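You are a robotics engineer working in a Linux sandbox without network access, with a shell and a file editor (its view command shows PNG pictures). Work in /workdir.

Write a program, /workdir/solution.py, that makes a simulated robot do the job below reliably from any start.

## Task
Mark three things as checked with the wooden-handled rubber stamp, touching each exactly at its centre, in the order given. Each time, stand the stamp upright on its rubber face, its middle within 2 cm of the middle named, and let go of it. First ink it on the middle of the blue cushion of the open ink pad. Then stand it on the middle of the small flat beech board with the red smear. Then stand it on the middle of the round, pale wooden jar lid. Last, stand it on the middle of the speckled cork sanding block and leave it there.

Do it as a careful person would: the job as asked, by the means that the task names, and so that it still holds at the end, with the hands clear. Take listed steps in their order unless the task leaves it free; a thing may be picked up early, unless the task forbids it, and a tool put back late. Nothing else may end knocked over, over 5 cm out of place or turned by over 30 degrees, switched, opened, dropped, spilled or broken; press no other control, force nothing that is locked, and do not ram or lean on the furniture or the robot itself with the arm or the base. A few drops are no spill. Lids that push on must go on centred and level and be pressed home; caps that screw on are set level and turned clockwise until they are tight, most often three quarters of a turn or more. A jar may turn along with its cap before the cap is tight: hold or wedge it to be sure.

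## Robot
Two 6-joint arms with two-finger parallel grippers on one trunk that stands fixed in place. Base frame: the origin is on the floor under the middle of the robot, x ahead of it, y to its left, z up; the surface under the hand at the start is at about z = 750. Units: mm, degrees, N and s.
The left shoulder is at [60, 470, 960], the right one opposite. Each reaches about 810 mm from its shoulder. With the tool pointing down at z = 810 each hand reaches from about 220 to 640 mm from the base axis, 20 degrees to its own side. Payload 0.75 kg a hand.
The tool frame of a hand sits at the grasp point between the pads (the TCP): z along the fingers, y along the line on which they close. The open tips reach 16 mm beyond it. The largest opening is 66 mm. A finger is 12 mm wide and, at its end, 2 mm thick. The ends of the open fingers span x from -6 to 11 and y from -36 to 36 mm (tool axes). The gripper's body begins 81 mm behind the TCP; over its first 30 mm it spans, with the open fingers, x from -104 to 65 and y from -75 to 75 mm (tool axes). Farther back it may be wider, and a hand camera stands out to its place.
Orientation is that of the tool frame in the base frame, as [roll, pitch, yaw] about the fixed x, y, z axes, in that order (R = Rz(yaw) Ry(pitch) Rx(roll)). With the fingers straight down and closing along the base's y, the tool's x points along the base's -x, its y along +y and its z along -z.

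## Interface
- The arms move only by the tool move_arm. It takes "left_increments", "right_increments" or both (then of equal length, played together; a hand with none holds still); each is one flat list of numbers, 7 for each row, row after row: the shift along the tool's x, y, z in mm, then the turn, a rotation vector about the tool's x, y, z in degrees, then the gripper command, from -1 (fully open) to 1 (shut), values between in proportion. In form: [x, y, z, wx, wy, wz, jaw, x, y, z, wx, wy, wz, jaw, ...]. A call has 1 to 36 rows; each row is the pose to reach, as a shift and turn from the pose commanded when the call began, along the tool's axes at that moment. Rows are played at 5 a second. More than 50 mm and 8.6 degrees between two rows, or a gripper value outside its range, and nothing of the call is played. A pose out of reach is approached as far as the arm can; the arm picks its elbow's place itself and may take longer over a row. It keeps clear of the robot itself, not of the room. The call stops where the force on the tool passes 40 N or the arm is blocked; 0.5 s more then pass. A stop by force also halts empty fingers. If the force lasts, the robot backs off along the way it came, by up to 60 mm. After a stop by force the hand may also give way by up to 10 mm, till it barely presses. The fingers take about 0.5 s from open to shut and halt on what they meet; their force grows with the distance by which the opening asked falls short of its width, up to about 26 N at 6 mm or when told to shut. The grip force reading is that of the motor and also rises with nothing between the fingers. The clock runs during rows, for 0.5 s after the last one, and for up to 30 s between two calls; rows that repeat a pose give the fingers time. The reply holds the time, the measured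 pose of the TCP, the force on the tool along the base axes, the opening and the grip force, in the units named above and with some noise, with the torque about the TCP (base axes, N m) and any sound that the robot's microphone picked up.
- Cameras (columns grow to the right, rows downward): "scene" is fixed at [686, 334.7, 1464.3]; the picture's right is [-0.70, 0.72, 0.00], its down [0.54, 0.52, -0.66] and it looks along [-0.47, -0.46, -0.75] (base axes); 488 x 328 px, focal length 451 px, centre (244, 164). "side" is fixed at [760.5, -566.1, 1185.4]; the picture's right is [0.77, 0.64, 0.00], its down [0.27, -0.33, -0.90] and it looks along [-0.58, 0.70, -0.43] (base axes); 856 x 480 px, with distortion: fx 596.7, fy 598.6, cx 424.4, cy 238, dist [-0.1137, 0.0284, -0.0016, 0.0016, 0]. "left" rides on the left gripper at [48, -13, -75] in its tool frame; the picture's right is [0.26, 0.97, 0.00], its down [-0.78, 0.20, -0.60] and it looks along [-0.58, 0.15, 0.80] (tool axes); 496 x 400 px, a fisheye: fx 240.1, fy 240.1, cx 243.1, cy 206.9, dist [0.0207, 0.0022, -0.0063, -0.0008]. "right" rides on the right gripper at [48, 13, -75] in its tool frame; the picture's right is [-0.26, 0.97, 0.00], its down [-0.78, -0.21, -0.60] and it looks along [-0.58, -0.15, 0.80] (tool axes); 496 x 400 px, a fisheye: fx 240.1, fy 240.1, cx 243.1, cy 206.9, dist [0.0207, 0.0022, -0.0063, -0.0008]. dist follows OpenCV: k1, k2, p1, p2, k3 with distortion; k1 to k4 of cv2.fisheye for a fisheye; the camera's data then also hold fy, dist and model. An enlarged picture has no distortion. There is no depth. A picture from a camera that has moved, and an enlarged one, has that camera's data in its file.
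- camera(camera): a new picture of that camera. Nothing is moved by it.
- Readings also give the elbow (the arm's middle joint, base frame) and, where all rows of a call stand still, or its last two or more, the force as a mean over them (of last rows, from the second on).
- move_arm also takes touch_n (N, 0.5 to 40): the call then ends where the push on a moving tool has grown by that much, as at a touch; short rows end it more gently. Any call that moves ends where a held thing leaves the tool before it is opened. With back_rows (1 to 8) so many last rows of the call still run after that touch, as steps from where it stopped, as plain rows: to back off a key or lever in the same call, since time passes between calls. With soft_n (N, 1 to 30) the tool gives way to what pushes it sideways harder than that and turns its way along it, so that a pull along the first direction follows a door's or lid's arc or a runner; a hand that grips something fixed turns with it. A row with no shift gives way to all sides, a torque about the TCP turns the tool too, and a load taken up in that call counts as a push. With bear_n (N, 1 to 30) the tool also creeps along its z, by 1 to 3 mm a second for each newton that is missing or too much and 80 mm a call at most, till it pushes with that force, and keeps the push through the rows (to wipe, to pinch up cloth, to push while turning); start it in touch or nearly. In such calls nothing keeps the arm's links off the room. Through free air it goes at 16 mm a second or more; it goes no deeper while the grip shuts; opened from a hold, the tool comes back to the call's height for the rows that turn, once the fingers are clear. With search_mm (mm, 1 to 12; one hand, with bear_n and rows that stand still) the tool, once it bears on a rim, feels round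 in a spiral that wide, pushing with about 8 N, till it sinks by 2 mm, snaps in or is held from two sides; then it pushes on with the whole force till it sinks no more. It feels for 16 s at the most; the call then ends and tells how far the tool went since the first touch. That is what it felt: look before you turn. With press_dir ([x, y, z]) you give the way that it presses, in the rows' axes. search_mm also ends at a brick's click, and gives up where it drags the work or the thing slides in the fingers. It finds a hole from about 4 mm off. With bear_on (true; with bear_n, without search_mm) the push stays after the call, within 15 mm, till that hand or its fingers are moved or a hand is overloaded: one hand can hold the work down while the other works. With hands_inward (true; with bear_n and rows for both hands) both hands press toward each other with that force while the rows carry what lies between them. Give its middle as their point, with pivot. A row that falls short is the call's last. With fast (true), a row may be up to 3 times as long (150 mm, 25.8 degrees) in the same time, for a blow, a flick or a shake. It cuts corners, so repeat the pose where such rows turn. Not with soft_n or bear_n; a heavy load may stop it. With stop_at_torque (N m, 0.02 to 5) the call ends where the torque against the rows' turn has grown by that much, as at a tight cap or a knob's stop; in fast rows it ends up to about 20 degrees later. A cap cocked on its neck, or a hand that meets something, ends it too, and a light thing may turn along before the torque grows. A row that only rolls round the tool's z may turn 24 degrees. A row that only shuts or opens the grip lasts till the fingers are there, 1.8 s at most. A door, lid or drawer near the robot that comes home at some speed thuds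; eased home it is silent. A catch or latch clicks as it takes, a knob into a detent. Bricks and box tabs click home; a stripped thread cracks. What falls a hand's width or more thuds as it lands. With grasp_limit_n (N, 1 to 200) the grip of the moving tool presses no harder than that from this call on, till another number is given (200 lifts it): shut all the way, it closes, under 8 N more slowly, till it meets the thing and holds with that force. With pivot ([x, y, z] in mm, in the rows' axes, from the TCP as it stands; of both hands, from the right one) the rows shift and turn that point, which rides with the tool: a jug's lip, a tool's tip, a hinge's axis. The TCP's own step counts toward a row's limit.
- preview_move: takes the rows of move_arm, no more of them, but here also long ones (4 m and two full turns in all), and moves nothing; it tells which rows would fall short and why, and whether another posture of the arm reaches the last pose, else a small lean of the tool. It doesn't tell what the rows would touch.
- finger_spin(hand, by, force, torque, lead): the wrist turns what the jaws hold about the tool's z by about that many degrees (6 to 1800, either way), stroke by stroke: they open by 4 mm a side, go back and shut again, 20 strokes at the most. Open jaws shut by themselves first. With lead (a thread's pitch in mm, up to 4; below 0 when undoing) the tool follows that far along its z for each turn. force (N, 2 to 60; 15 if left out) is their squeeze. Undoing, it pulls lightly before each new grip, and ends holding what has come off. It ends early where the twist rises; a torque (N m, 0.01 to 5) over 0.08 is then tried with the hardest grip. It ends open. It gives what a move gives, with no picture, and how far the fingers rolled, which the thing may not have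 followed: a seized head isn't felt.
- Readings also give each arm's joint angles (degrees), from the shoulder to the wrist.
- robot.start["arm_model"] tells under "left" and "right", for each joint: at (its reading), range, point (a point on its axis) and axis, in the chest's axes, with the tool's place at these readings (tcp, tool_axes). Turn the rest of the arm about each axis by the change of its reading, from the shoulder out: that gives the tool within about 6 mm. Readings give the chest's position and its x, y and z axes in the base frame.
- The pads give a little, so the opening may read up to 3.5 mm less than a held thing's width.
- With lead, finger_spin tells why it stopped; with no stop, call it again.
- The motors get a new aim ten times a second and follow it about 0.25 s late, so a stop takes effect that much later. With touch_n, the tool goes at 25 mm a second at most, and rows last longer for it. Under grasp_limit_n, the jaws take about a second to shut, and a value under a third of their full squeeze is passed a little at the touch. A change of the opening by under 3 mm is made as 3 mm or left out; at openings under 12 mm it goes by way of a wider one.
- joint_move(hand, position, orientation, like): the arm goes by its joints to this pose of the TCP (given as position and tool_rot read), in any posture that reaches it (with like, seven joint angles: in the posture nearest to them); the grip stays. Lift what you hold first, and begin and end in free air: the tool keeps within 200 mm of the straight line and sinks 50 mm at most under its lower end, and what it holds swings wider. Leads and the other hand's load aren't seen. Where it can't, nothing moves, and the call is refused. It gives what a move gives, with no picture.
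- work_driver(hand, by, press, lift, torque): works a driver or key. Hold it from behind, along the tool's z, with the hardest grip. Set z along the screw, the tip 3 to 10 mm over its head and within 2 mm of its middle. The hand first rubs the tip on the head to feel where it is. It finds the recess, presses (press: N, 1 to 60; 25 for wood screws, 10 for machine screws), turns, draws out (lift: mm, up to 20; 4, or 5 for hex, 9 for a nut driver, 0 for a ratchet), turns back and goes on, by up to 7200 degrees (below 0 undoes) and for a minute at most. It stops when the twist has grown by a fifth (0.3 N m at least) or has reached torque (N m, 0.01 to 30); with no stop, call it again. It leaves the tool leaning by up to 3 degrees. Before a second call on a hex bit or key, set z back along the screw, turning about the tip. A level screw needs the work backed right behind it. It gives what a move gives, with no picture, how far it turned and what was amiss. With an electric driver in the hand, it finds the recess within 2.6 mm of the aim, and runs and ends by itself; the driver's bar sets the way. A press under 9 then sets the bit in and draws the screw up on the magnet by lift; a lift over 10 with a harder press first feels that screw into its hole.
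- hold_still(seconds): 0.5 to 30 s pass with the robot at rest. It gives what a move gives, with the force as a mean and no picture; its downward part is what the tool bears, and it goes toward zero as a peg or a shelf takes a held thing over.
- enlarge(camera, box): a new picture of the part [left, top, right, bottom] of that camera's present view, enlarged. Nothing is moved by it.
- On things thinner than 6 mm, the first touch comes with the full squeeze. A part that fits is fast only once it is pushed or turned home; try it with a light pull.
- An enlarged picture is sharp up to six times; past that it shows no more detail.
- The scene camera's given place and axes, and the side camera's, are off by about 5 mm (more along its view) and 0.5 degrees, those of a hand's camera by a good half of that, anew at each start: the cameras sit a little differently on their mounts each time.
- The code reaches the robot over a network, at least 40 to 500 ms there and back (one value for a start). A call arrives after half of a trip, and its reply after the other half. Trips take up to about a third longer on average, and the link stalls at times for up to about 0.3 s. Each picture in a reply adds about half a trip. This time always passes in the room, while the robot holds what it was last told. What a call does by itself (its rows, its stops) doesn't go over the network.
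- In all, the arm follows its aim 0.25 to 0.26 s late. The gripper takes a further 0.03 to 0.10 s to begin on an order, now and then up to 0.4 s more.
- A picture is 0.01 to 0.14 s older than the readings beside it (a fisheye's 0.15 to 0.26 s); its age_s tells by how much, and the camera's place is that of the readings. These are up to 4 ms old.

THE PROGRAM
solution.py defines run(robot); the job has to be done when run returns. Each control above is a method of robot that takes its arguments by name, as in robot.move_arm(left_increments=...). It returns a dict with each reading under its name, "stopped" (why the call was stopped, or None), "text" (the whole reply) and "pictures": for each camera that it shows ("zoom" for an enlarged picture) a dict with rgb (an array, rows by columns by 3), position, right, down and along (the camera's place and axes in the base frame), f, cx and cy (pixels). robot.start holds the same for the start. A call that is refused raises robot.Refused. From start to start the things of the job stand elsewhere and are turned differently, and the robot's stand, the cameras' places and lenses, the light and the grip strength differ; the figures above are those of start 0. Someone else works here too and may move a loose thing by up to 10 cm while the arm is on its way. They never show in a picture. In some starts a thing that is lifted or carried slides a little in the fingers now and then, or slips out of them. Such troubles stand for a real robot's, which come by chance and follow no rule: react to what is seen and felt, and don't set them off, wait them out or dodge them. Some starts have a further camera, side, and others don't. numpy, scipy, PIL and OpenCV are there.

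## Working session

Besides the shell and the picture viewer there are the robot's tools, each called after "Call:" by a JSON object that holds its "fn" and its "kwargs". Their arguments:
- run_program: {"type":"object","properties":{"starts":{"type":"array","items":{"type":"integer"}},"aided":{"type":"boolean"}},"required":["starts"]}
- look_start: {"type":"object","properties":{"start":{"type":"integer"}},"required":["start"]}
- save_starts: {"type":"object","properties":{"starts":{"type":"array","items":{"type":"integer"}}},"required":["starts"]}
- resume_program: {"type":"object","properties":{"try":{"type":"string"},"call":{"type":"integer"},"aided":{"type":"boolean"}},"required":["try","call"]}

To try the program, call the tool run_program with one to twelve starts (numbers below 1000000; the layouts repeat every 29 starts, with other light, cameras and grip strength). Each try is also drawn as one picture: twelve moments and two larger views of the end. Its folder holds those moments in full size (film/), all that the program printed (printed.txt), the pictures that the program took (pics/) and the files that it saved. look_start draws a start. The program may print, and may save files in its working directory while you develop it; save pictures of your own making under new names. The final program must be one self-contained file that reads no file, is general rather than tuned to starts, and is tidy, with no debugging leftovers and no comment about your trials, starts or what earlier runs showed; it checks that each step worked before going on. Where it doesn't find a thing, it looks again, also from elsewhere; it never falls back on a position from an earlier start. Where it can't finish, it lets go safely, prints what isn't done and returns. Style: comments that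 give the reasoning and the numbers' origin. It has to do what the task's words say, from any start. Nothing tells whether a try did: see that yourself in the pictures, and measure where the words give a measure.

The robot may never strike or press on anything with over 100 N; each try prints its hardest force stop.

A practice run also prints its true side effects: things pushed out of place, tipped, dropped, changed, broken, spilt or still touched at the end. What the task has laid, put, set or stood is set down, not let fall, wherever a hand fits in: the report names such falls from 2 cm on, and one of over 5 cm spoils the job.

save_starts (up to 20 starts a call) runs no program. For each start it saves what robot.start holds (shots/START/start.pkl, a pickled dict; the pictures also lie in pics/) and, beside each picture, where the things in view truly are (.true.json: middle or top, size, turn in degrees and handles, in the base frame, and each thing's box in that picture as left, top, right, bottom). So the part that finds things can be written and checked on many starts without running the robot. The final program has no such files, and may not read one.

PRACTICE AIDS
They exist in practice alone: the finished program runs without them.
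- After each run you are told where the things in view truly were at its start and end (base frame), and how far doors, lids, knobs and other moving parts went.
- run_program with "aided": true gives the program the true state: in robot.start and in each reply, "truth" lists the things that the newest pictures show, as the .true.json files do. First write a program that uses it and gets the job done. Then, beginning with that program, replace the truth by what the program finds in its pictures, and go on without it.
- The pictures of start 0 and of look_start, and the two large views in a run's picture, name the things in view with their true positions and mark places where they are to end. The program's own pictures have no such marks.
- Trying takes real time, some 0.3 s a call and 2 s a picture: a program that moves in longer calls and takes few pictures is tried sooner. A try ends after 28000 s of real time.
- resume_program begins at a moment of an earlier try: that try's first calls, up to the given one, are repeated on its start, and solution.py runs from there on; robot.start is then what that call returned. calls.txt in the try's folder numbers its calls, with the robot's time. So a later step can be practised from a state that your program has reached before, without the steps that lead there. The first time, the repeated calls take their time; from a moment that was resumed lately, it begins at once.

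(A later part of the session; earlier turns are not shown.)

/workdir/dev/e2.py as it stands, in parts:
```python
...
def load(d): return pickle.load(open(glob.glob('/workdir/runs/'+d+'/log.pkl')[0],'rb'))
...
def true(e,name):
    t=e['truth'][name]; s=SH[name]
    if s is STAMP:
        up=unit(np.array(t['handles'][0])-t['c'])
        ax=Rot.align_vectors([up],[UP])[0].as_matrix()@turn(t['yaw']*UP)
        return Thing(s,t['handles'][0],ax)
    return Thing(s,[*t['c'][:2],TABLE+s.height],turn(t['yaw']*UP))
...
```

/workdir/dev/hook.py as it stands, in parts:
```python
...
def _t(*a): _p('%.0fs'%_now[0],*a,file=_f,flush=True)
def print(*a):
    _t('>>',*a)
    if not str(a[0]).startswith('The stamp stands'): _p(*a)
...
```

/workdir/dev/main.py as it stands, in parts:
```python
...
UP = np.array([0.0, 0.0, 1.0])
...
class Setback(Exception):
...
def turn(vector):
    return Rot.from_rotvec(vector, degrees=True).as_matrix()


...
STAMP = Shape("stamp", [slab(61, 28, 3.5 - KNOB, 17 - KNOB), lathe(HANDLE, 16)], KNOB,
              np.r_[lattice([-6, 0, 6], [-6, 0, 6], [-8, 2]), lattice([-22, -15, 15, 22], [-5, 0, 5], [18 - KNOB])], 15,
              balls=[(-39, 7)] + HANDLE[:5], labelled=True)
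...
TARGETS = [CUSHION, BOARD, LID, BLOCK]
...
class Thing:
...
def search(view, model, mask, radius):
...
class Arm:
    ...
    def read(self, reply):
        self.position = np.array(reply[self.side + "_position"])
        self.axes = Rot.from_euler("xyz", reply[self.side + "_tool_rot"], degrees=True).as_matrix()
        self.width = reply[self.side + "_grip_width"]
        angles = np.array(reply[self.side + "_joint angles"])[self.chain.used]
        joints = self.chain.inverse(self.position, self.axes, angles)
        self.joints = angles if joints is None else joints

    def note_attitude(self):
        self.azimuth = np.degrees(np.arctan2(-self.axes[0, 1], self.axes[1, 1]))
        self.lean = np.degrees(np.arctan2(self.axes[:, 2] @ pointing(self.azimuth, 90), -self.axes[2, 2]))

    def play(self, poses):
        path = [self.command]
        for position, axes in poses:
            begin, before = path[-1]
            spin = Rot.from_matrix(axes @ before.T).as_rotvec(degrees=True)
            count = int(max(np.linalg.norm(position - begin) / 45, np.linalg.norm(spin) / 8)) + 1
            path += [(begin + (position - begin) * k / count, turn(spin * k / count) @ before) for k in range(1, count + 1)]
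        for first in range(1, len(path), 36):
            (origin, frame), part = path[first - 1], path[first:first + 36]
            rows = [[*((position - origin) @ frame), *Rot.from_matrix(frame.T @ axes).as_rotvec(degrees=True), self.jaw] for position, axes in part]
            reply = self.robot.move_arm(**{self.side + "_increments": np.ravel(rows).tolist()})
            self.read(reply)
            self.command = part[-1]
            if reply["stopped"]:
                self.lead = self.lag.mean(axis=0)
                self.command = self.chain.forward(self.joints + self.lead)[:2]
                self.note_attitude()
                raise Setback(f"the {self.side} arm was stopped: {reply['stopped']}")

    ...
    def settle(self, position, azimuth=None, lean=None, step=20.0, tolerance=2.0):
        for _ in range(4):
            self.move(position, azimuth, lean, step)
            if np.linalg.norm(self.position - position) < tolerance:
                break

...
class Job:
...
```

Call:
{"fn": "run_program", "kwargs": {"starts": [206,311,417,522,628,733,839,944]}}

```text
start 206: the program ran to its end; ended at 135 s after 113 calls; force stops 0; side effects: none; picture: runs/013_start206/film.png
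truly, at the start (base frame, mm): rubber stamp middle [321.0, 40.0, 789.0], turned -90.0 degrees; ink pad top [326.0, 233.0, 764.0], turned -177.0 degrees; beech base board middle [480.0, 0.0, 756.0], turned -9.0 degrees; lid middle [480.0, -110.0, 763.0], turned -90.0 degrees; sanding block middle [339.0, -56.0, 765.0], turned -169.0 degrees; ink pad middle [328.0, 197.0, 758.0], turned -177.0 degrees; long steel bolt middle [482.0, 260.0, 753.0], turned 50.0 degrees; large brass pulley middle [510.0, 190.0, 756.0], turned -82.0 degrees; sponge middle [370.0, -350.0, 766.0]; large brass pulley middle [555.0, 130.0, 756.0], turned -104.0 degrees; windmill sails middle [679.0, 180.0, 959.0], turned to -0.0 degrees (shut 0.0, open 360.0); kitchen scale tare button middle [624.0, -125.0, 769.0], slid to -0.0 (shut 0.0, open 2.0); wooden sorting tray middle [400.0, 430.0, 763.0], turned -90.0 degrees; green five-hole strip middle [605.0, 80.0, 750.0], turned -102.0 degrees; spray bottle trigger middle [740.0, -233.0, 975.0], turned to -0.0 degrees (shut 0.0, open 20.0)
truly, at the end (base frame, mm): rubber stamp middle [338.0, -59.0, 819.0], turned -11.0 degrees; ink pad top [326.0, 233.0, 764.0], turned -177.0 degrees; beech base board middle [480.0, 0.0, 756.0], turned -9.0 degrees; lid middle [480.0, -110.0, 763.0], turned -90.0 degrees; sanding block middle [339.0, -56.0, 765.0], turned -169.0 degrees; sponge middle [370.0, -350.0, 766.0]; wooden sorting tray middle [400.0, 430.0, 763.0], turned -90.0 degrees; cleaning cloth middle [403.0, -504.0, 751.0], its own corners [[304.0, -410.0, 751.0], [308.0, -598.0, 751.0], [496.0, -595.0, 751.0], [492.0, -407.0, 751.0]], 100% lying open; green five-hole strip middle [424.0, 519.0, 754.0], turned -82.0 degrees; ink pad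 middle [328.0, 197.0, 758.0], turned -177.0 degrees; red five-hole strip middle [452.0, 520.0, 754.0], turned -96.0 degrees; long steel bolt middle [482.0, 260.0, 753.0], turned 50.0 degrees; pick-up magnet middle [550.0, 490.0, 764.0], turned -90.0 degrees; oil dish middle [590.0, -400.0, 773.0], turned -90.0 degrees; large brass pulley middle [510.0, 190.0, 756.0], turned -82.0 degrees; green triangular bracket middle [455.0, 618.0, 756.0], turned -55.0 degrees
truly, parts that move: windmill sails turns from 0 (shut) to 360 (open) degrees: -0 at the start, -0 to -0 on the way, -0 at the end; kitchen scale tare button slides from 0 (shut) to 2 (open) mm: -0 at the start, -0 to -0 on the way, -0 at the end; spray bottle trigger turns from 0 (shut) to 20 (open) degrees: -0 at the start, -0 to -0 on the way, -0 at the end; winding key turns from 0 (shut) to 360 (open) degrees: 0 at the start, 0 to 0 on the way, 0 at the end
seen/true 2/? 4/? 4/? 3/?

start 311: the program ran to its end; ended at 152 s after 121 calls; force stops 0; side effects: none; picture: runs/013_start311/film.png
truly, at the start (base frame, mm): rubber stamp middle [435.0, 130.0, 789.0], turned -90.0 degrees; ink pad top [365.0, 245.0, 764.0], turned -90.0 degrees; beech base board middle [532.0, 82.0, 756.0], turned -31.0 degrees; lid middle [530.0, -60.0, 763.0], turned -90.0 degrees; sanding block middle [399.0, -17.0, 765.0], turned -96.0 degrees; ink pad middle [401.0, 245.0, 758.0], turned -90.0 degrees; long steel bolt middle [532.0, 310.0, 753.0], turned 50.0 degrees; large brass pulley middle [560.0, 240.0, 756.0], turned -82.0 degrees; large brass pulley middle [605.0, 180.0, 756.0], turned -104.0 degrees; wooden sorting tray middle [450.0, 480.0, 763.0], turned -90.0 degrees; long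 steel bolt middle [388.0, 505.0, 757.0], turned -70.0 degrees; windmill sails middle [729.0, 230.0, 959.0], turned to -0.0 degrees (shut 0.0, open 360.0); green five-hole strip middle [655.0, 130.0, 750.0], turned -102.0 degrees; green five-hole strip middle [474.0, 569.0, 754.0], turned -82.0 degrees; red five-hole strip middle [502.0, 570.0, 754.0], turned -96.0 degrees; square brass nut middle [392.0, 595.0, 755.0], turned -80.0 degrees
truly, at the end (base frame, mm): rubber stamp middle [400.0, -18.0, 819.0], turned -87.0 degrees; ink pad top [365.0, 245.0, 764.0], turned -90.0 degrees; beech base board middle [532.0, 82.0, 756.0], turned -31.0 degrees; lid middle [530.0, -60.0, 763.0], turned -90.0 degrees; sanding block middle [399.0, -17.0, 765.0], turned -96.0 degrees; sponge middle [420.0, -300.0, 766.0]; cleaning cloth middle [453.0, -454.0, 751.0], its own corners [[354.0, -360.0, 751.0], [358.0, -548.0, 751.0], [546.0, -545.0, 751.0], [542.0, -357.0, 751.0]], 100% lying open; ink pad middle [401.0, 245.0, 758.0], turned -90.0 degrees; wooden sorting tray middle [450.0, 480.0, 763.0], turned -90.0 degrees; long steel bolt middle [532.0, 310.0, 753.0], turned 50.0 degrees; green five-hole strip middle [474.0, 569.0, 754.0], turned -82.0 degrees; red five-hole strip middle [502.0, 570.0, 754.0], turned -96.0 degrees; large brass pulley middle [560.0, 240.0, 756.0], turned -82.0 degrees; oil dish middle [640.0, -350.0, 773.0], turned -90.0 degrees; pick-up magnet middle [600.0, 540.0, 764.0], turned -90.0 degrees; large brass pulley middle [605.0, 180.0, 756.0], turned -104.0 degrees
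truly, parts that move: windmill sails turns from 0 (shut) to 360 (open) degrees: -0 at the start, -0 to -0 on the way, -0 at the end; winding key turns from 0 (shut) to 360 (open) degrees: 0 at the start, 0 to 0 on the way, 0 at the end; kitchen scale tare button slides from 0 (shut) to 2 (open) mm: -0 at the start, -0 to -0 on the way, -0 at the end; spray bottle trigger turns from 0 (shut) to 20 (open) degrees: -0 at the start, -0 to -0 on the way, -0 at the end
seen/true 5/? 3/? 3/? 1/?

start 417: the program ran to its end; ended at 203 s after 119 calls; force stops 0; side effects: none; picture: runs/013_start417/film.png
truly, at the start (base frame, mm): rubber stamp middle [378.0, -20.0, 789.0], turned -90.0 degrees; ink pad top [387.0, 70.0, 764.0], turned 2.0 degrees; beech base board middle [525.0, -15.0, 756.0], turned 178.0 degrees; lid middle [480.0, -160.0, 763.0], turned -90.0 degrees; sanding block middle [327.0, -130.0, 765.0], turned 32.0 degrees; ink pad middle [385.0, 106.0, 758.0], turned 2.0 degrees; sponge middle [370.0, -400.0, 766.0]; large brass pulley middle [510.0, 140.0, 756.0], turned -82.0 degrees; long steel bolt middle [482.0, 210.0, 753.0], turned 50.0 degrees; large brass pulley middle [555.0, 80.0, 756.0], turned -104.0 degrees; kitchen scale tare button middle [624.0, -175.0, 769.0], slid to -0.0 (shut 0.0, open 2.0); windmill sails middle [679.0, 130.0, 959.0], turned to -0.0 degrees (shut 0.0, open 360.0); spray bottle trigger middle [740.0, -283.0, 975.0], turned to -0.0 degrees (shut 0.0, open 20.0); oil dish middle [590.0, -450.0, 773.0], turned -90.0 degrees; green five-hole strip middle [605.0, 30.0, 750.0], turned -102.0 degrees; spray bottle middle [740.0, -320.0, 885.0], turned -90.0 degrees
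truly, at the end (base frame, mm): rubber stamp middle [328.0, -129.0, 819.0], turned 16.0 degrees; ink pad top [387.0, 70.0, 764.0], turned 2.0 degrees; beech base board middle [525.0, -15.0, 756.0], turned 178.0 degrees; lid middle [480.0, -160.0, 763.0], turned -90.0 degrees; sanding block middle [327.0, -130.0, 765.0], turned 32.0 degrees; sponge middle [370.0, -400.0, 766.0]; long steel bolt middle [338.0, 405.0, 757.0], turned -70.0 degrees; wooden sorting tray middle [400.0, 380.0, 763.0], turned -90.0 degrees; green five-hole strip middle [424.0, 469.0, 754.0], turned -82.0 degrees; cleaning cloth middle [403.0, -554.0, 751.0], its own corners [[304.0, -460.0, 751.0], [308.0, -648.0, 751.0], [496.0, -645.0, 751.0], [492.0, -457.0, 751.0]], 100% lying open; pick-up magnet middle [550.0, 440.0, 764.0], turned -90.0 degrees; oil dish middle [590.0, -450.0, 773.0], turned -90.0 degrees; ink pad middle [385.0, 106.0, 758.0], turned 2.0 degrees; large brass pulley middle [510.0, 140.0, 756.0], turned -82.0 degrees; red seven-hole strip middle [585.0, 555.0, 750.0], turned -32.0 degrees; glass storage jar middle [615.0, -584.0, 807.0], turned 93.0 degrees
truly, parts that move: kitchen scale tare button slides from 0 (shut) to 2 (open) mm: -0 at the start, -0 to -0 on the way, -0 at the end; windmill sails turns from 0 (shut) to 360 (open) degrees: -0 at the start, -0 to -0 on the way, -0 at the end; spray bottle trigger turns from 0 (shut) to 20 (open) degrees: -0 at the start, -0 to -0 on the way, -0 at the end; winding key turns from 0 (shut) to 360 (open) degrees: 0 at the start, 0 to 0 on the way, 0 at the end
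seen/true 6/? 1/? 2/? 2/?

start 522: the program ran to its end; ended at 169 s after 126 calls; force stops 0; side effects: none; picture: runs/013_start522/film.png
truly, at the start (base frame, mm): rubber stamp middle [396.0, -32.0, 789.0], turned -90.0 degrees; ink pad top [390.0, 80.0, 764.0], turned 82.0 degrees; beech base board middle [511.0, 16.0, 756.0], turned -138.0 degrees; lid middle [480.0, -110.0, 763.0], turned -90.0 degrees; sanding block middle [315.0, -116.0, 765.0], turned -66.0 degrees; ink pad middle [354.0, 85.0, 758.0], turned 82.0 degrees; sponge middle [370.0, -350.0, 766.0]; large brass pulley middle [510.0, 190.0, 756.0], turned -82.0 degrees; kitchen scale tare button middle [624.0, -125.0, 769.0], slid to -0.0 (shut 0.0, open 2.0); long steel bolt middle [482.0, 260.0, 753.0], turned 50.0 degrees; large brass pulley middle [555.0, 130.0, 756.0], turned -104.0 degrees; windmill sails middle [679.0, 180.0, 959.0], turned to -0.0 degrees (shut 0.0, open 360.0); spray bottle trigger middle [740.0, -233.0, 975.0], turned to -0.0 degrees (shut 0.0, open 20.0); green five-hole strip middle [605.0, 80.0, 750.0], turned -102.0 degrees; oil dish middle [590.0, -400.0, 773.0], turned -90.0 degrees; spray bottle middle [740.0, -270.0, 885.0], turned -90.0 degrees
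truly, at the end (base frame, mm): rubber stamp middle [318.0, -115.0, 819.0], turned -93.0 degrees; ink pad top [390.0, 80.0, 764.0], turned 82.0 degrees; beech base board middle [511.0, 16.0, 756.0], turned -138.0 degrees; lid middle [480.0, -110.0, 763.0], turned -90.0 degrees; sanding block middle [315.0, -116.0, 765.0], turned -66.0 degrees; sponge middle [370.0, -350.0, 766.0]; wooden sorting tray middle [400.0, 430.0, 763.0], turned -90.0 degrees; cleaning cloth middle [403.0, -504.0, 751.0], its own corners [[304.0, -411.0, 751.0], [308.0, -598.0, 751.0], [496.0, -595.0, 751.0], [492.0, -408.0, 751.0]], 100% lying open; pick-up magnet middle [550.0, 490.0, 764.0], turned -90.0 degrees; oil dish middle [590.0, -400.0, 773.0], turned -90.0 degrees; large brass pulley middle [510.0, 190.0, 756.0], turned -82.0 degrees; green triangular bracket middle [455.0, 618.0, 756.0], turned -55.0 degrees; ink pad middle [354.0, 85.0, 758.0], turned 82.0 degrees; windmill sails middle [679.0, 180.0, 959.0], turned to -0.0 degrees (shut 0.0, open 360.0); large brass pulley middle [555.0, 130.0, 756.0], turned -104.0 degrees; hoist lead screw middle [728.0, 450.0, 880.0], turned to -0.0 degrees (shut 0.0, open 360.0)
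truly, parts that move: kitchen scale tare button slides from 0 (shut) to 2 (open) mm: -0 at the start, -0 to -0 on the way, -0 at the end; windmill sails turns from 0 (shut) to 360 (open) degrees: -0 at the start, -0 to -0 on the way, -0 at the end; spray bottle trigger turns from 0 (shut) to 20 (open) degrees: -0 at the start, -0 to -0 on the way, -0 at the end; winding key turns from 0 (shut) to 360 (open) degrees: 0 at the start, 0 to 0 on the way, 0 at the end; hoist lead screw turns from 0 (shut) to 360 (open) degrees: -0 at the start, -0 to -0 on the way, -0 at the end
seen/true 2/? 4/? 3/? 3/?

start 628: the program ran to its end; ended at 179 s after 119 calls; force stops 0; side effects: none; picture: runs/013_start628/film.png
truly, at the start (base frame, mm): rubber stamp middle [368.0, 44.0, 789.0], turned -90.0 degrees; ink pad top [412.0, 234.0, 764.0], turned 172.0 degrees; beech base board middle [524.0, 25.0, 756.0], turned 117.0 degrees; lid middle [480.0, -110.0, 763.0], turned -90.0 degrees; sanding block middle [344.0, -58.0, 765.0], turned -148.0 degrees; sponge middle [370.0, -350.0, 766.0]; ink pad middle [407.0, 198.0, 758.0], turned 172.0 degrees; long steel bolt middle [482.0, 260.0, 753.0], turned 50.0 degrees; large brass pulley middle [510.0, 190.0, 756.0], turned -82.0 degrees; kitchen scale tare button middle [624.0, -125.0, 769.0], slid to -0.0 (shut 0.0, open 2.0); windmill sails middle [679.0, 180.0, 959.0], turned to -0.0 degrees (shut 0.0, open 360.0); wooden sorting tray middle [400.0, 430.0, 763.0], turned -90.0 degrees; large brass pulley middle [555.0, 130.0, 756.0], turned -104.0 degrees; spray bottle trigger middle [740.0, -233.0, 975.0], turned to -0.0 degrees (shut 0.0, open 20.0); oil dish middle [590.0, -400.0, 773.0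], turned -90.0 degrees; spray bottle middle [740.0, -270.0, 885.0], turned -90.0 degrees
truly, at the end (base frame, mm): rubber stamp middle [346.0, -56.0, 819.0], turned 21.0 degrees; ink pad top [412.0, 234.0, 764.0], turned 172.0 degrees; beech base board middle [524.0, 25.0, 756.0], turned 117.0 degrees; lid middle [480.0, -110.0, 763.0], turned -90.0 degrees; sanding block middle [344.0, -58.0, 765.0], turned -148.0 degrees; sponge middle [370.0, -350.0, 766.0]; wooden sorting tray middle [400.0, 430.0, 763.0], turned -90.0 degrees; cleaning cloth middle [403.0, -504.0, 751.0], its own corners [[304.0, -411.0, 751.0], [308.0, -598.0, 751.0], [496.0, -595.0, 751.0], [492.0, -408.0, 751.0]], 100% lying open; green five-hole strip middle [424.0, 519.0, 754.0], turned -82.0 degrees; ink pad middle [407.0, 198.0, 758.0], turned 172.0 degrees; red five-hole strip middle [452.0, 520.0, 754.0], turned -96.0 degrees; pick-up magnet middle [550.0, 490.0, 764.0], turned -90.0 degrees; oil dish middle [590.0, -400.0, 773.0], turned -90.0 degrees; large brass pulley middle [510.0, 190.0, 756.0], turned -82.0 degrees; green triangular bracket middle [455.0, 618.0, 756.0], turned -55.0 degrees; windmill sails middle [679.0, 180.0, 959.0], turned to -0.0 degrees (shut 0.0, open 360.0)
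truly, parts that move: kitchen scale tare button slides from 0 (shut) to 2 (open) mm: -0 at the start, -0 to -0 on the way, -0 at the end; windmill sails turns from 0 (shut) to 360 (open) degrees: -0 at the start, -0 to -0 on the way, -0 at the end; spray bottle trigger turns from 0 (shut) to 20 (open) degrees: -0 at the start, -0 to -0 on the way, -0 at the end; winding key turns from 0 (shut) to 360 (open) degrees: 0 at the start, 0 to 0 on the way, 0 at the end
seen/true 2/? 3/? 2/? 3/?

start 733: the program ran to its end; ended at 154 s after 113 calls; force stops 0; side effects: none; picture: runs/013_start733/film.png
truly, at the start (base frame, mm): rubber stamp middle [359.0, -115.0, 789.0], turned -90.0 degrees; ink pad top [360.0, 111.0, 764.0], turned -43.0 degrees; beech base board middle [474.0, -14.0, 756.0], turned -177.0 degrees; lid middle [480.0, -160.0, 763.0], turned -90.0 degrees; sanding block middle [328.0, -229.0, 765.0], turned -118.0 degrees; sponge middle [370.0, -400.0, 766.0]; oil dish middle [590.0, -450.0, 773.0], turned -90.0 degrees; kitchen scale tare button middle [624.0, -175.0, 769.0], slid to -0.0 (shut 0.0, open 2.0); cleaning cloth middle [403.0, -554.0, 751.0], its own corners [[304.0, -460.0, 751.0], [308.0, -648.0, 751.0], [496.0, -645.0, 751.0], [492.0, -457.0, 751.0]], 100% lying open; spray bottle trigger middle [740.0, -283.0, 975.0], turned to -0.0 degrees (shut 0.0, open 20.0); ink pad middle [384.0, 138.0, 758.0], turned -43.0 degrees; spray bottle middle [740.0, -320.0, 885.0], turned -90.0 degrees; large brass pulley middle [510.0, 140.0, 756.0], turned -82.0 degrees; glass storage jar middle [728.0, -500.0, 807.0], turned -32.0 degrees; long steel bolt middle [482.0, 210.0, 753.0], turned 50.0 degrees; kitchen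 scale middle [710.0, -120.0, 759.0], turned -90.0 degrees
truly, at the end (base frame, mm): rubber stamp middle [331.0, -229.0, 819.0], turned 38.0 degrees; ink pad top [360.0, 111.0, 764.0], turned -42.0 degrees; beech base board middle [474.0, -14.0, 756.0], turned -177.0 degrees; lid middle [480.0, -160.0, 763.0], turned -90.0 degrees; sanding block middle [328.0, -229.0, 765.0], turned -118.0 degrees; sponge middle [370.0, -400.0, 766.0]; wooden sorting tray middle [400.0, 380.0, 763.0], turned -90.0 degrees; green five-hole strip middle [424.0, 469.0, 754.0], turned -82.0 degrees; red five-hole strip middle [452.0, 470.0, 754.0], turned -96.0 degrees; cleaning cloth middle [403.0, -554.0, 751.0], its own corners [[304.0, -460.0, 751.0], [308.0, -648.0, 751.0], [496.0, -645.0, 751.0], [492.0, -457.0, 751.0]], 100% lying open; pick-up magnet middle [550.0, 440.0, 764.0], turned -90.0 degrees; long steel bolt middle [482.0, 210.0, 753.0], turned 50.0 degrees; green triangular bracket middle [455.0, 568.0, 756.0], turned -55.0 degrees; oil dish middle [590.0, -450.0, 773.0], turned -90.0 degrees; ink pad middle [384.0, 138.0, 758.0], turned -42.0 degrees; large brass pulley middle [510.0, 140.0, 756.0], turned -82.0 degrees
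truly, parts that move: kitchen scale tare button slides from 0 (shut) to 2 (open) mm: -0 at the start, -0 to -0 on the way, -0 at the end; spray bottle trigger turns from 0 (shut) to 20 (open) degrees: -0 at the start, -0 to -0 on the way, -0 at the end; windmill sails turns from 0 (shut) to 360 (open) degrees: -0 at the start, -0 to -0 on the way, -0 at the end; brake lever turns from 0 (shut) to 30 (open) degrees: -0 at the start, -0 to -0 on the way, -0 at the end; winding key turns from 0 (shut) to 360 (open) degrees: 0 at the start, 0 to 0 on the way, 0 at the end
seen/true 4/? 8/? 4/? 4/?

start 839: the program ran to its end; ended at 151 s after 118 calls; force stops 0; side effects: none; picture: runs/013_start839/film.png
truly, at the start (base frame, mm): rubber stamp middle [320.0, 100.0, 789.0], turned -90.0 degrees; ink pad top [364.0, 266.0, 764.0], turned 107.0 degrees; beech base board middle [408.0, 107.0, 756.0], turned 10.0 degrees; lid middle [430.0, -60.0, 763.0], turned -90.0 degrees; sanding block middle [287.0, -82.0, 765.0], turned 96.0 degrees; windmill sails middle [629.0, 230.0, 959.0], turned to -0.0 degrees (shut 0.0, open 360.0); long steel bolt middle [432.0, 310.0, 753.0], turned 50.0 degrees; large brass pulley middle [460.0, 240.0, 756.0], turned -82.0 degrees; kitchen scale tare button middle [574.0, -75.0, 769.0], slid to -0.0 (shut 0.0, open 2.0); ink pad middle [329.0, 255.0, 758.0], turned 107.0 degrees; sponge middle [320.0, -300.0, 766.0]; hoist drive shaft middle [697.0, 500.0, 935.0], turned to -0.0 degrees (shut 0.0, open 360.0); brake lever middle [670.0, 295.0, 810.0], turned to -0.0 degrees (shut 0.0, open 30.0); hoist lead screw middle [678.0, 500.0, 880.0], turned to -0.0 degrees (shut 0.0, open 360.0); large brass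 pulley middle [505.0, 180.0, 756.0], turned -104.0 degrees; wooden sorting tray middle [350.0, 480.0, 763.0], turned -90.0 degrees
truly, at the end (base frame, mm): rubber stamp middle [291.0, -80.0, 819.0], turned -91.0 degrees; ink pad top [364.0, 266.0, 764.0], turned 107.0 degrees; beech base board middle [408.0, 107.0, 756.0], turned 10.0 degrees; lid middle [430.0, -60.0, 763.0], turned -90.0 degrees; sanding block middle [287.0, -82.0, 765.0], turned 96.0 degrees; sponge middle [320.0, -300.0, 766.0]; cleaning cloth middle [353.0, -454.0, 751.0], its own corners [[254.0, -360.0, 751.0], [258.0, -548.0, 751.0], [446.0, -545.0, 751.0], [442.0, -357.0, 751.0]], 100% lying open; wooden sorting tray middle [350.0, 480.0, 763.0], turned -90.0 degrees; ink pad middle [329.0, 255.0, 758.0], turned 107.0 degrees; oil dish middle [540.0, -350.0, 773.0], turned -90.0 degrees; large brass pulley middle [460.0, 240.0, 756.0], turned -82.0 degrees; green five-hole strip middle [374.0, 569.0, 754.0], turned -82.0 degrees; red five-hole strip middle [402.0, 570.0, 754.0], turned -96.0 degrees; windmill sails middle [629.0, 230.0, 959.0], turned to -0.0 degrees (shut 0.0, open 360.0); pick-up magnet middle [500.0, 540.0, 764.0], turned -90.0 degrees; large brass pulley middle [505.0, 180.0, 756.0], turned -104.0 degrees
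truly, parts that move: windmill sails turns from 0 (shut) to 360 (open) degrees: -0 at the start, -0 to -0 on the way, -0 at the end; kitchen scale tare button slides from 0 (shut) to 2 (open) mm: -0 at the start, -0 to -0 on the way, -0 at the end; hoist drive shaft turns from 0 (shut) to 360 (open) degrees: -0 at the start, -0 to -0 on the way, -0 at the end; brake lever turns from 0 (shut) to 30 (open) degrees: -0 at the start, -0 to -0 on the way, -0 at the end; hoist lead screw turns from 0 (shut) to 360 (open) degrees: -0 at the start, -0 to -0 on the way, -0 at the end; winding key turns from 0 (shut) to 360 (open) degrees: 0 at the start, 0 to 0 on the way, 0 at the end; spray bottle trigger turns from 0 (shut) to 20 (open) degrees: -0 at the start, -0 to -0 on the way, -0 at the end
seen/true 4/? 3/? 10/? 4/?

start 944: the program ran to its end; ended at 149 s after 121 calls; force stops 0; side effects: none; picture: runs/013_start944/film.png
truly, at the start (base frame, mm): rubber stamp middle [391.0, -33.0, 789.0], turned -90.0 degrees; ink pad top [457.0, 131.0, 764.0], turned 131.0 degrees; beech base board middle [536.0, -44.0, 756.0], turned 16.0 degrees; lid middle [530.0, -160.0, 763.0], turned -90.0 degrees; sanding block middle [379.0, -150.0, 765.0], turned -72.0 degrees; ink pad middle [430.0, 107.0, 758.0], turned 131.0 degrees; sponge middle [420.0, -400.0, 766.0]; long steel bolt middle [532.0, 210.0, 753.0], turned 50.0 degrees; large brass pulley middle [560.0, 140.0, 756.0], turned -82.0 degrees; large brass pulley middle [605.0, 80.0, 756.0], turned -104.0 degrees; windmill sails middle [729.0, 130.0, 959.0], turned to -0.0 degrees (shut 0.0, open 360.0); wooden sorting tray middle [450.0, 380.0, 763.0], turned -90.0 degrees; kitchen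 scale tare button middle [674.0, -175.0, 769.0], slid to -0.0 (shut 0.0, open 2.0); green five-hole strip middle [655.0, 30.0, 750.0], turned -102.0 degrees; spray bottle trigger middle [790.0, -284.0, 975.0], turned to -0.0 degrees (shut 0.0, open 20.0)
truly, at the end (base frame, mm): rubber stamp middle [379.0, -150.0, 819.0], turned -62.0 degrees; ink pad top [457.0, 131.0, 764.0], turned 131.0 degrees; beech base board middle [536.0, -44.0, 756.0], turned 16.0 degrees; lid middle [530.0, -160.0, 763.0], turned -90.0 degrees; sanding block middle [379.0, -150.0, 765.0], turned -72.0 degrees; sponge middle [420.0, -400.0, 766.0]; wooden sorting tray middle [450.0, 380.0, 763.0], turned -90.0 degrees; square brass nut middle [385.0, 486.0, 755.0], turned -40.0 degrees; square brass nut middle [392.0, 495.0, 755.0], turned -80.0 degrees; cleaning cloth middle [453.0, -554.0, 751.0], its own corners [[354.0, -461.0, 751.0], [358.0, -648.0, 751.0], [546.0, -645.0, 751.0], [542.0, -458.0, 751.0]], 100% lying open; green triangular bracket middle [505.0, 568.0, 756.0], turned -55.0 degrees; long steel bolt middle [532.0, 210.0, 753.0], turned 50.0 degrees; pick-up magnet middle [600.0, 440.0, 764.0], turned -90.0 degrees; ink pad middle [430.0, 107.0, 758.0], turned 131.0 degrees; oil dish middle [640.0, -450.0, 773.0], turned -90.0 degrees; large brass pulley middle [560.0, 140.0, 756.0], turned -82.0 degrees
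truly, parts that move: windmill sails turns from 0 (shut) to 360 (open) degrees: -0 at the start, -0 to -0 on the way, -0 at the end; kitchen scale tare button slides from 0 (shut) to 2 (open) mm: -0 at the start, -0 to -0 on the way, -0 at the end; spray bottle trigger turns from 0 (shut) to 20 (open) degrees: -0 at the start, -0 to -0 on the way, -0 at the end; brake lever turns from 0 (shut) to 30 (open) degrees: -0 at the start, -0 to -0 on the way, -0 at the end; winding key turns from 0 (shut) to 360 (open) degrees: 0 at the start, 0 to 0 on the way, 0 at the end
seen/true 4/? 4/? 3/? 2/?
```

```bash
cd /workdir; cat dev/e2.py | head -60; ls shots | head -50 | tr '\n' ' '; ls shots/0 shots/0/pics; sed -n 1,60p runs/013_start839/trace.txt
```

```text
"""Offline helpers on logs written by hook.py, using main.py's own vision."""
import sys,pickle,glob,importlib,types
sys.path.insert(0,'/workdir/dev')
from main import *
np.set_printoptions(precision=1,suppress=True,linewidth=200)
SH={'ink pad':CUSHION,'beech base board':BOARD,'lid':LID,'sanding block':BLOCK,'rubber stamp':STAMP}
BY={s.name:s for s in SH.values()}
def load(d): return pickle.load(open(glob.glob('/workdir/runs/'+d+'/log.pkl')[0],'rb'))
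def mkview(e):
    h=e['hand']
    return View(e['pic'],h and types.SimpleNamespace(position=h['p'],axes=h['R'],width=h['width'],sag=h.get('sag',0)))
def true(e,name):
    t=e['truth'][name]; s=SH[name]
    if s is STAMP:
        up=unit(np.array(t['handles'][0])-t['c'])
        ax=Rot.align_vectors([up],[UP])[0].as_matrix()@turn(t['yaw']*UP)
        return Thing(s,t['handles'][0],ax)
    return Thing(s,[*t['c'][:2],TABLE+s.height],turn(t['yaw']*UP))
def draw(im,view,thing,col=(0,255,0),k=1):
    p,n,l=thing.outline(view)
    for q in view.project(p): cv2.circle(im,tuple(int(round(v)) for v in np.clip((q+0.5)*k-0.5,-1e4,1e4)),1,col,-1)
def canvas(view,k=1):
    im=view.picture['rgb'][:,:,::-1].copy()
    return cv2.resize(im,None,fx=k,fy=k,interpolation=cv2.INTER_CUBIC) if k!=1 else im
def text(im,s,row=0):
    cv2.putText(im,s,(5,im.shape[0]-8-18*row),0,0.55,(0,0,0),3); cv2.putText(im,s,(5,im.shape[0]-8-18*row),0,0.55,(0,255,255),1)
def sheet(ims,n=4,out='/workdir/dev/v.png'):
    ims=list(ims); h=max(i.shape[0] for i in ims); w=max(i.shape[1] for i in ims)
    ims=[cv2.copyMakeBorder(i,0,h-i.shape[0],0,w-i.shape[1],0) for i in ims]
    while len(ims)%n: ims.append(ims[0]*0)
    cv2.imwrite(out,np.vstack([np.hstack(ims[i:i+n]) for i in range(0,len(ims),n)]))
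def show(items,n=3,k=1):
    ims=[]
    for L,i in items:
        e=L[i]; v=mkview(e); im=canvas(v,k)
        for kind,name,pos,axes,err,score in e['found']:
            v.correct(err); draw(im,v,Thing(BY[name],pos,axes),(0,0,255) if kind=='miss' else (0,255,0),k)
        text(im,'%d %s'%(i,e['tag'])); ims.append(im)
    sheet(ims,n)
0 1 10 11 12 13 14 15 16 17 18 19 2 20 21 22 23 24 25 26 27 28 29 3 30 31 32 33 34 35 36 37 38 39 4 5 6 7 8 9 shots/0:
pics
start.pkl

shots/0/pics:
000_left.json
000_left.png
000_left.true.json
000_right.json
000_right.png
000_right.true.json
000_scene.json
000_scene.png
000_scene.true.json
000_side.json
000_side.png
000_side.true.json
5s VIEW 0 find/scan ('left', array([389.3, 152.8, 971.7]), -44, 0, 65.9)
5s VIEW 1 find/scan/close_up ('left', array([389.3, 152.8, 971.7]), -44, 0, 65.9)
5s     locate blue cushion [369.7 257.4 764. ] yaw 103 score 1.00 seen 1.00 spread 0.6 cam [2.4 0.9 1.2] 
5s VIEW 2 find/scan/close_up ('left', array([389.3, 152.8, 971.7]), -44, 0, 65.9)
5s     locate beech board [402.1  91.7 762. ] yaw 5 score 1.00 seen 1.00 spread 0.4 cam [ 1.1  0.8 -2. ] 
5s VIEW 3 find/scan/close_up ('left', array([389.3, 152.8, 971.7]), -44, 0, 65.9)
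5s     locate cork block [269.  -93.5 780. ] yaw 91 score 1.00 seen 0.61 spread 1.1 cam [ 0.8 -0.2 -0.5] 
5s VIEW 4 find/scan/close_up ('left', array([389.3, 152.8, 971.7]), -44, 0, 65.9)
5s     locate stamp [315.5  90.5 811. ] yaw 85 score 0.93 seen 1.00 spread 0.8 cam [ 0.7  0.4 -0.6] 
15s VIEW 5 find/scan ('right', array([ 391.4, -134.8,  973.6]), 46, 0, 65.9)
15s VIEW 6 find/scan/close_up ('right', array([ 391.4, -134.8,  973.6]), 46, 0, 65.9)
15s     locate jar lid [436.3 -75.2 775. ] yaw 0 score 0.99 seen 1.00 spread 0.4 cam [ 1.9 -0.   1.4] 
22s   settle [316.  91. 911.] [-0.   2.9 -0.7]
22s VIEW 7 pick/approach/spot_stamp ('left', array([315.5,  93.4, 910.3]), -56, 0, 65.9)
22s     locate stamp [317.3  85.5 811. ] yaw 85 score 0.87 seen 1.00 spread 0.5 cam [ 0.8 -0.5  0.5] 
22s     locate blue cushion [374.3 248.8 764. ] yaw 103 score 1.00 seen 0.75 spread 0.8 cam [ 1.7 -1.1  0.8] 
27s   settle [317.  84. 861.] [ 0.1 -0.3  0.2]
27s VIEW 8 pick/spot_stamp ('left', array([317. ,  83.8, 860.7]), -56, 0, 65.9)
27s     locate stamp [318.2  87.2 811. ] yaw 86 score 0.82 seen 1.00 spread 0.5 cam [ 0.8 -0.8  0.3] 
31s   settle [318.  87. 807.] [ 1.5  1.1 -0.3]
31s VIEW 9 pick/spot_stamp ('left', array([319.8,  88.4, 806.5]), -56, 0, 65.9)
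31s     locate stamp [316.6  90.1 811. ] yaw 86 score 0.89 seen 1.00 spread 0.5 cam [ 1.4 -0.5 -1. ] 
34s   settle [317.  90. 808.] [ 0.4  1.4 -0.3]
34s VIEW 10 pick/spot_stamp ('left', array([317.1,  91.6, 807.8]), -56, 0, 65.9)
34s     locate stamp [316.8  90.2 811. ] yaw 85 score 0.91 seen 1.00 spread 0.5 cam [ 1.4 -1.1 -1.3] 
36s   grip 1.0 26.6
38s   settle [316.  92. 842.] [0.  0.1 1.1]
40s   settle [374. 251. 842.] [-0.8  0.2  2.3]
40s VIEW 11 aim/look_in_hand ('left', array([373.5, 251.7, 844. ]), -40, 0, 26.6)
40s     inhand stamp [373.3 250.8 848.3] yaw 102 score 0.82 seen 0.83 spread 0.5 cam [ 1.2  0.3 -1.4] 
40s   hold [-0.4 -0.8 -5.7] [  1.9   2.7 -57.2] grasp [-0.9  0.  -4.6] [  0.8   1.9 -57.3] true  None
40s     locate blue cushion [364.9 254.9 763.9] yaw 103 score 1.00 seen 0.64 spread 0.5 cam [ 0.5 -0.1 -0. ] 
44s   settle [365. 259. 833.] [ 0.  -1.7  0.3]
44s VIEW 12 aim/look_in_hand ('left', array([365.2, 257.5, 833.5]), -40, 0, 26.6)
44s     inhand stamp [365.1 256.8 839.6] yaw 103 score 0.76 seen 0.80 spread 0.5 cam [ 1.4  0.2 -0.3] 
44s   hold [-0.3 -0.6 -6.4] [  1.9   3.  -57.2] grasp [-0.9  0.  -4.6] [  0.8   1.9 -57.3] true  None
44s     locate blue cushion [364.2 255.1 763.9] yaw 104 score 1.00 seen 0.63 spread 0.6 cam [0.4 0.1 0.2] 
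50s   touch True gap 15.3 [366.7 255.8 820.5]
51s   grip -1.0 65.9
53s VIEW 13 check ('left', array([364.8, 257.6, 879. ]), -40, 0, 65.9)
53s     locate stamp [367.7 253.1 824.9] yaw 101 score 0.89 seen 1.00 spread 0.6 cam [ 1.7 -0.3 -0.2] 
53s     locate blue cushion [364.5 255.9 763.9] yaw 103 score 1.00 seen 0.84 spread 0.5 cam [ 1.7  0.  -0.4] 
53s     joint stamp [367.5 253.6 825. ] yaw 101 score 0.89 seen 1.00 spread 0.5 cam [ 2.  -0.1 -0.4] 
53s     joint blue cushion [364.8 256.6 763.9] yaw 103 score 1.00 seen 0.84 spread 0.5 cam [ 2.  -0.1 -0.4] 
53s     foot-target [ 2.7 -3.   0. ] up [ 0.   0.  57.3]
53s >> The stamp stands on the blue cushion, 4 mm from its middle.
56s   settle [367. 254. 925.] [-2.1  0.7 -1. ]
56s VIEW 14 pick/approach/spot_stamp ('left', array([365.4, 254.3, 924. ]), -35, 0, 65.9)
56s     locate stamp [369.  251.1 825. ] yaw 102 score 0.86 seen 1.00 spread 0.6 cam [ 1.1 -0.1  0.3] 
56s     NOT FOUND beech board [402.1  91.7 762. ] [(0.0, 0.19), (0.0, 0.33), (0.0, 0.35)]
58s   settle [370. 251. 875.] [ 1.  -0.2  0.1]
58s VIEW 15 pick/spot_stamp ('left', array([370.5, 250.5, 874.8]), -35, 0, 65.9)
58s     locate stamp [368.8 252.3 825. ] yaw 102 score 0.89 seen 1.00 spread 0.5 cam [ 0.9 -0.4  0.3] 
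61s   settle [369. 253. 821.] [0.1 0.4 0.3]
61s VIEW 16 pick/spot_stamp ('left', array([369.2, 253.3, 821. ]), -35, 0, 65.9)
61s     locate stamp [366.6 254.7 825. ] yaw 102 score 0.92 seen 1.00 spread 0.5 cam [ 1.6 -0.4 -0.5] 
62s   grip 1.0 26.6
64s   settle [369. 254. 841.] [ 0.2 -0.5 -1.3]
66s   settle [406.  92. 841.] [-1.3  1.  -4.2]
66s VIEW 17 aim/look_in_hand ('left', array([404.3,  92.5, 836.8]), -48, 0, 26.3)
```

```bash
cd /workdir; cat > dev/t40.py <<'E'
import glob,json,re,numpy as np
def truth(n):
    T={}
    for f in glob.glob(f'shots/{n}/pics/*.true.json'):
        d=json.load(open(f)); d=d if isinstance(d,list) else d.get('things',d)
        for t in d: 
            if t['name']=='rubber stamp': T=t
    return T
for d in sorted(glob.glob('runs/*/trace.txt')):
    n=int(re.search(r'start(\d+)',d).group(1)); t=truth(n%29)
    L=open(d).read().split('\n'); last=None
    for l in L:
        m=re.search(r'locate stamp \[([^\]]*)\]',l)
        if m: last=np.array(m.group(1).split(),float)
        if 'grip 1.0' in l: break
    if last is not None and t: print(d.split('/')[1],np.round(last[:2]-t['centre'][:2]),end=' | ')
E
python3 dev/t40.py
```

```text
009_start19 [-1.  3.] | 009_start20 [-2. -1.] | 010_start1019 [-2. -9.] | 010_start21 [-2.  0.] | 010_start22 [ 1. -8.] | 010_start23 [ 2. -1.] | 010_start24 [-0.  0.] | 010_start5077 [-1.  7.] | 011_start21 [-3.  0.] | 011_start25 [-4. -8.] | 011_start26 [-2.  1.] | 011_start27 [-5. -3.] | 011_start28 [-2. -4.] | 011_start6 [3. 3.] | 012_start100 [ 3. -1.] | 012_start101 [0. 2.] | 012_start102 [4. 6.] | 012_start103 [-1. -3.] | 012_start104 [-4. -1.] | 012_start105 [2. 1.] | 013_start206 [ 2. -4.] | 013_start311 [ 6. -4.] | 013_start417 [-2.  2.] | 013_start522 [-4. -4.] | 013_start628 [3. 3.] | 013_start733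 [-16.  16.] | 013_start839 [ -3. -10.] | 013_start944 [-2. -4.] | 
```

```bash
cd /workdir; sed -n 1,42p runs/013_start733/trace.txt | cut -c1-150; python3 - <<'E'
import pickle
s=pickle.load(open('shots/3/start.pkl','rb')); print(s.keys()); print(s['text'][:1500])
E
```

```text
4s VIEW 0 find/scan ('left', array([389.3, 148.4, 964. ]), -44, 0, 66.0)
4s VIEW 1 find/scan/close_up ('left', array([389.3, 148.4, 964. ]), -44, 0, 66.0)
4s     locate blue cushion [371.  119.6 764. ] yaw 139 score 1.00 seen 1.00 spread 0.5 cam [-1.  -0.3  1.6] 
4s VIEW 2 find/scan/close_up ('left', array([389.3, 148.4, 964. ]), -44, 0, 66.0)
4s     locate beech board [484.2  -9.  762. ] yaw 4 score 1.00 seen 0.87 spread 0.5 cam [-2.7  0.8  0.4] 
4s VIEW 3 find/scan/close_up ('left', array([389.3, 148.4, 964. ]), -44, 0, 66.0)
4s     NOT FOUND stamp [686.6 103.3 811. ] []
4s VIEW 4 find/scan/close_up ('left', array([389.3, 148.4, 964. ]), -44, 0, 66.0)
4s     NOT FOUND stamp [667.5 104.6 811. ] []
14s VIEW 5 find/scan ('right', array([ 389.4, -133.3,  971.8]), 46, 0, 66.0)
14s VIEW 6 find/scan/close_up ('right', array([ 389.4, -133.3,  971.8]), 46, 0, 66.0)
14s     locate jar lid [ 485.8 -154.3  775. ] yaw 0 score 0.98 seen 0.92 spread 0.5 cam [-0.4  1.7 -1.4] 
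14s VIEW 7 find/scan/close_up ('right', array([ 389.4, -133.3,  971.8]), 46, 0, 66.0)
14s     locate cork block [ 339.8 -230.3  780. ] yaw 65 score 1.00 seen 1.00 spread 0.5 cam [-0.1  0.9  0.4] 
14s VIEW 8 find/scan/close_up ('right', array([ 389.4, -133.3,  971.8]), 46, 0, 66.0)
14s     locate stamp [ 359.9 -113.5  811. ] yaw 94 score 0.92 seen 1.00 spread 0.6 cam [ 0.7  1.9 -0.6] 
20s   settle [ 296. -119.  888.] [ 1.5 -1.6 -1. ]
20s VIEW 9 pick/approach/spot_stamp ('right', array([ 297.3, -120.7,  886.6]), 5, 40, 66.0)
20s     locate stamp [346.1 -95.3 811. ] yaw 96 score 0.90 seen 1.00 spread 0.7 cam [ 0.5  0.1 -1.8] 
20s     NOT FOUND blue cushion [371.  119.6 764. ] [(0.0, 0.2), (0.0, 0.27), (0.0, 0.17)]
23s   settle [314. -98. 851.] [0.2 0.3 0.1]
23s VIEW 10 pick/spot_stamp ('right', array([314.2, -97.9, 851.2]), 5, 40, 66.0)
23s     locate stamp [344.9 -96.8 811. ] yaw 97 score 0.88 seen 1.00 spread 0.7 cam [ 0.1  0.4 -1.5] 
27s   settle [347. -97. 809.] [ 1.2  0.5 -1. ]
27s VIEW 11 pick/spot_stamp ('right', array([348.6, -96.1, 808.5]), 5, 40, 66.0)
27s     locate stamp [343.5 -99.7 811. ] yaw 97 score 0.91 seen 1.00 spread 0.6 cam [0.1 1.5 0.6] 
29s   settle [346. -99. 807.] [-0.7 -1.1 -0.7]
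29s VIEW 12 pick/spot_stamp ('right', array([ 345.3, -100.5,  806.6]), 5, 40, 66.0)
29s     locate stamp [343.2 -98.6 811. ] yaw 96 score 0.93 seen 1.00 spread 0.6 cam [0.6 1.3 1.1] 
31s   grip 1.0 27.6
33s   settle [ 345. -100.  841.] [-0.5 -1.4 -1.7]
36s   settle [372. 120. 841.] [-1.5 -0.8 -2.6]
36s VIEW 13 aim/look_in_hand ('right', array([370. , 119.5, 838. ]), 47, 40, 27.6)
36s     inhand stamp [370.4 117.4 843.2] yaw 138 score 0.93 seen 1.00 spread 0.6 cam [-1.   0.1  1.5] 
36s   hold [-1.4 -1.7 -3.7] [-35.4  -0.6 -45.1] grasp [-0.6  0.  -3.8] [-36.1   0.1 -44.5] true  None
36s     locate blue cushion [354.6 119.  764. ] yaw 142 score 0.90 seen 0.38 spread 0.7 cam [-0.2  0.5  2.5] 
39s   settle [354. 120. 838.] [-0.6 -0.2  0.1]
39s VIEW 14 aim/look_in_hand ('right', array([353. , 119.6, 838.1]), 47, 40, 27.6)
39s     inhand stamp [353.  118.  844.2] yaw 138 score 0.93 seen 1.00 spread 0.7 cam [-0.7  0.1  2.7] 
39s   hold [-1.2 -1.2 -3.3] [-35.6  -0.4 -44.9] grasp [-0.6  0.  -3.8] [-36.1   0.1 -44.5] true  None
39s     locate blue cushion [353.6 120.2 764. ] yaw 143 score 0.92 seen 0.48 spread 0.6 cam [-0.6  0.3  2. ] 
44s   touch True gap 18.5 [353.  121.3 824.5]
dict_keys(['stopped', 'text', 'time_s', 'left_position', 'left_tool_rot', 'left_contact_force', 'left_torque', 'left_grip_width', 'left_grasp_force', 'left_joint angles', 'left_elbow', 'right_position', 'right_tool_rot', 'right_contact_force', 'right_torque', 'right_grip_width', 'right_grasp_force', 'right_joint angles', 'right_elbow', 'chest position', 'chest axes', 'pictures', 'arm_model'])
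time_s: 0.0
left_position: [365.0, 205.0, 992.8]
left_tool_rot: [179.5, -0.4, 179.9]
left_contact_force: [0.1, 0.3, 0.2]
left_torque: [0.05, 0.0, 0.01]
left_grip_width: 66.1
left_grasp_force: 0.1
left_joint angles: [41.1, 10.1, 0.0, 90.0, 0.0, 80.6, 41.0]
left_elbow: [144.1, 397.0, 1244.8]
right_position: [327.3, -135.4, 986.9]
right_tool_rot: [-179.4, -0.3, 180.0]
right_contact_force: [-0.7, -0.8, -0.3]
right_torque: [0.0, -0.06, 0.0]
right_grip_width: 66.1
right_grasp_force: 0.1
right_joint angles: [51.4, 14.8, 0.0, 84.3, -0.1, 81.4, 51.4]
right_elbow: [144.0, -365.0, 1234.9]
chest position: [0.1, 0.1, 960.1]
chest axes: [[1.0, -0.0002, 0.0], [0.0002, 1.0, 0.0], [0.0, 0.0, 1.0]]
```

```bash
cd /workdir; cat > dev/fault.py <<'E'


# ---- development: injected faults ----
_KEYS=%KEYS%
_ST=dict(leg=-1,plan=[],done=set(),travel=False,rng=np.random.default_rng(1))
def _due(kind):
    for i,f in enumerate(_ST['plan']):
        if f[0]==kind and f[1]==_ST['leg'] and i not in _ST['done']:
            _ST['done'].add(i); print('FAULT',f); return f
_js=Job.stamp
def _stamp(self,shape):
    _ST['leg']=TARGETS.index(shape); _ST['job']=self
    return _js(self,shape)
Job.stamp=_stamp
def _spoil(t,f): return Thing(t.shape,t.position+[f[2],f[3],0],turn((f[4] if len(f)>4 else 0)*UP)@t.axes)
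_jp=Job.pick
def _pick(self,shape):
    f=_due('stamp')
    if f: self.known[STAMP]=_spoil(self.known[STAMP],f)
    _jp(self,shape)
    f=_due('target')
    if f: self.known[shape]=_spoil(self.known[shape],f)
    f=_due('loosen')
    if f:
        a=self.arm; a.settle(a.position+30*UP)
        row=lambda j:[0,0,0,0,0,0,j]
        a.read(a.robot.move_arm(**{a.side+'_increments':row(1)*f[3]},grasp_limit_n=f[2]))
        a.read(a.robot.move_arm(**{a.side+'_increments':row(1)*2},grasp_limit_n=200))
Job.pick=_pick
_jt=Job.travel
def _travel(self,*a):
    _ST['travel']=True
    try: _jt(self,*a)
    finally: _ST['travel']=False
Job.travel=_travel
_ap=Arm.play
def _play(self,poses):
    f=_ST['travel'] and len(poses)>4 and np.linalg.norm((poses[0][0]-poses[-1][0])[:2])>40 and _due('drop')
    if not f: return _ap(self,poses)
    n=max(1,int(len(poses)*f[2])); part=poses[:n+2]; origin,frame=self.command
    jaws=[1]*n+[f[3]]*2
    rows=[[*((p-origin)@frame),*Rot.from_matrix(frame.T@a).as_rotvec(degrees=True),j] for (p,a),j in zip(part,jaws)]
    rows+=[rows[-1][:6]+[f[3]]]*f[4]+[rows[-1][:6]+[1]]*3
    self.read(self.robot.move_arm(**{self.side+'_increments':np.ravel(rows).tolist()}))
    self.command=part[-1]; self.note_attitude()
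    _t('after drop',self.position,self.width,_T.get('rubber stamp'))
    raise Setback('injected drop')
Arm.play=_play
_run2=run
def run(robot):
    here=np.r_[robot.start['left_position'],robot.start['right_position']]
    _ST['plan']=min(_KEYS,key=lambda k:np.abs(here-k[0]).max())[1]
    _run2(robot)
E
cat > dev/buildf.py <<'E'
"""usage: buildf.py "{start:[faults]}" """
import sys,pickle,subprocess
plan=eval(sys.argv[1]); keys=[]
for n,f in plan.items():
    s=pickle.load(open(f'/workdir/shots/{n}/start.pkl','rb')); keys.append((list(s['left_position'])+list(s['right_position']),f))
src=open('/workdir/dev/main.py').read()+open('/workdir/dev/hook.py').read()+open('/workdir/dev/fault.py').read().replace('%KEYS%',repr(keys))
compile(src,'s','exec'); open('/workdir/solution.py','w').write(src)
E
python3 dev/buildf.py "{29:[('drop',1,0.5,0.0,1)],30:[('drop',0,0.3,0.0,1),('drop',2,0.5,-0.3,2)],31:[('stamp',0,70,-60,20),('target',1,-60,75,25),('target',3,80,50,-30)],32:[('target',0,-30,-95,25),('stamp',2,-50,40,0),('target',2,-90,30)]}"
```

```text
(no output)
```

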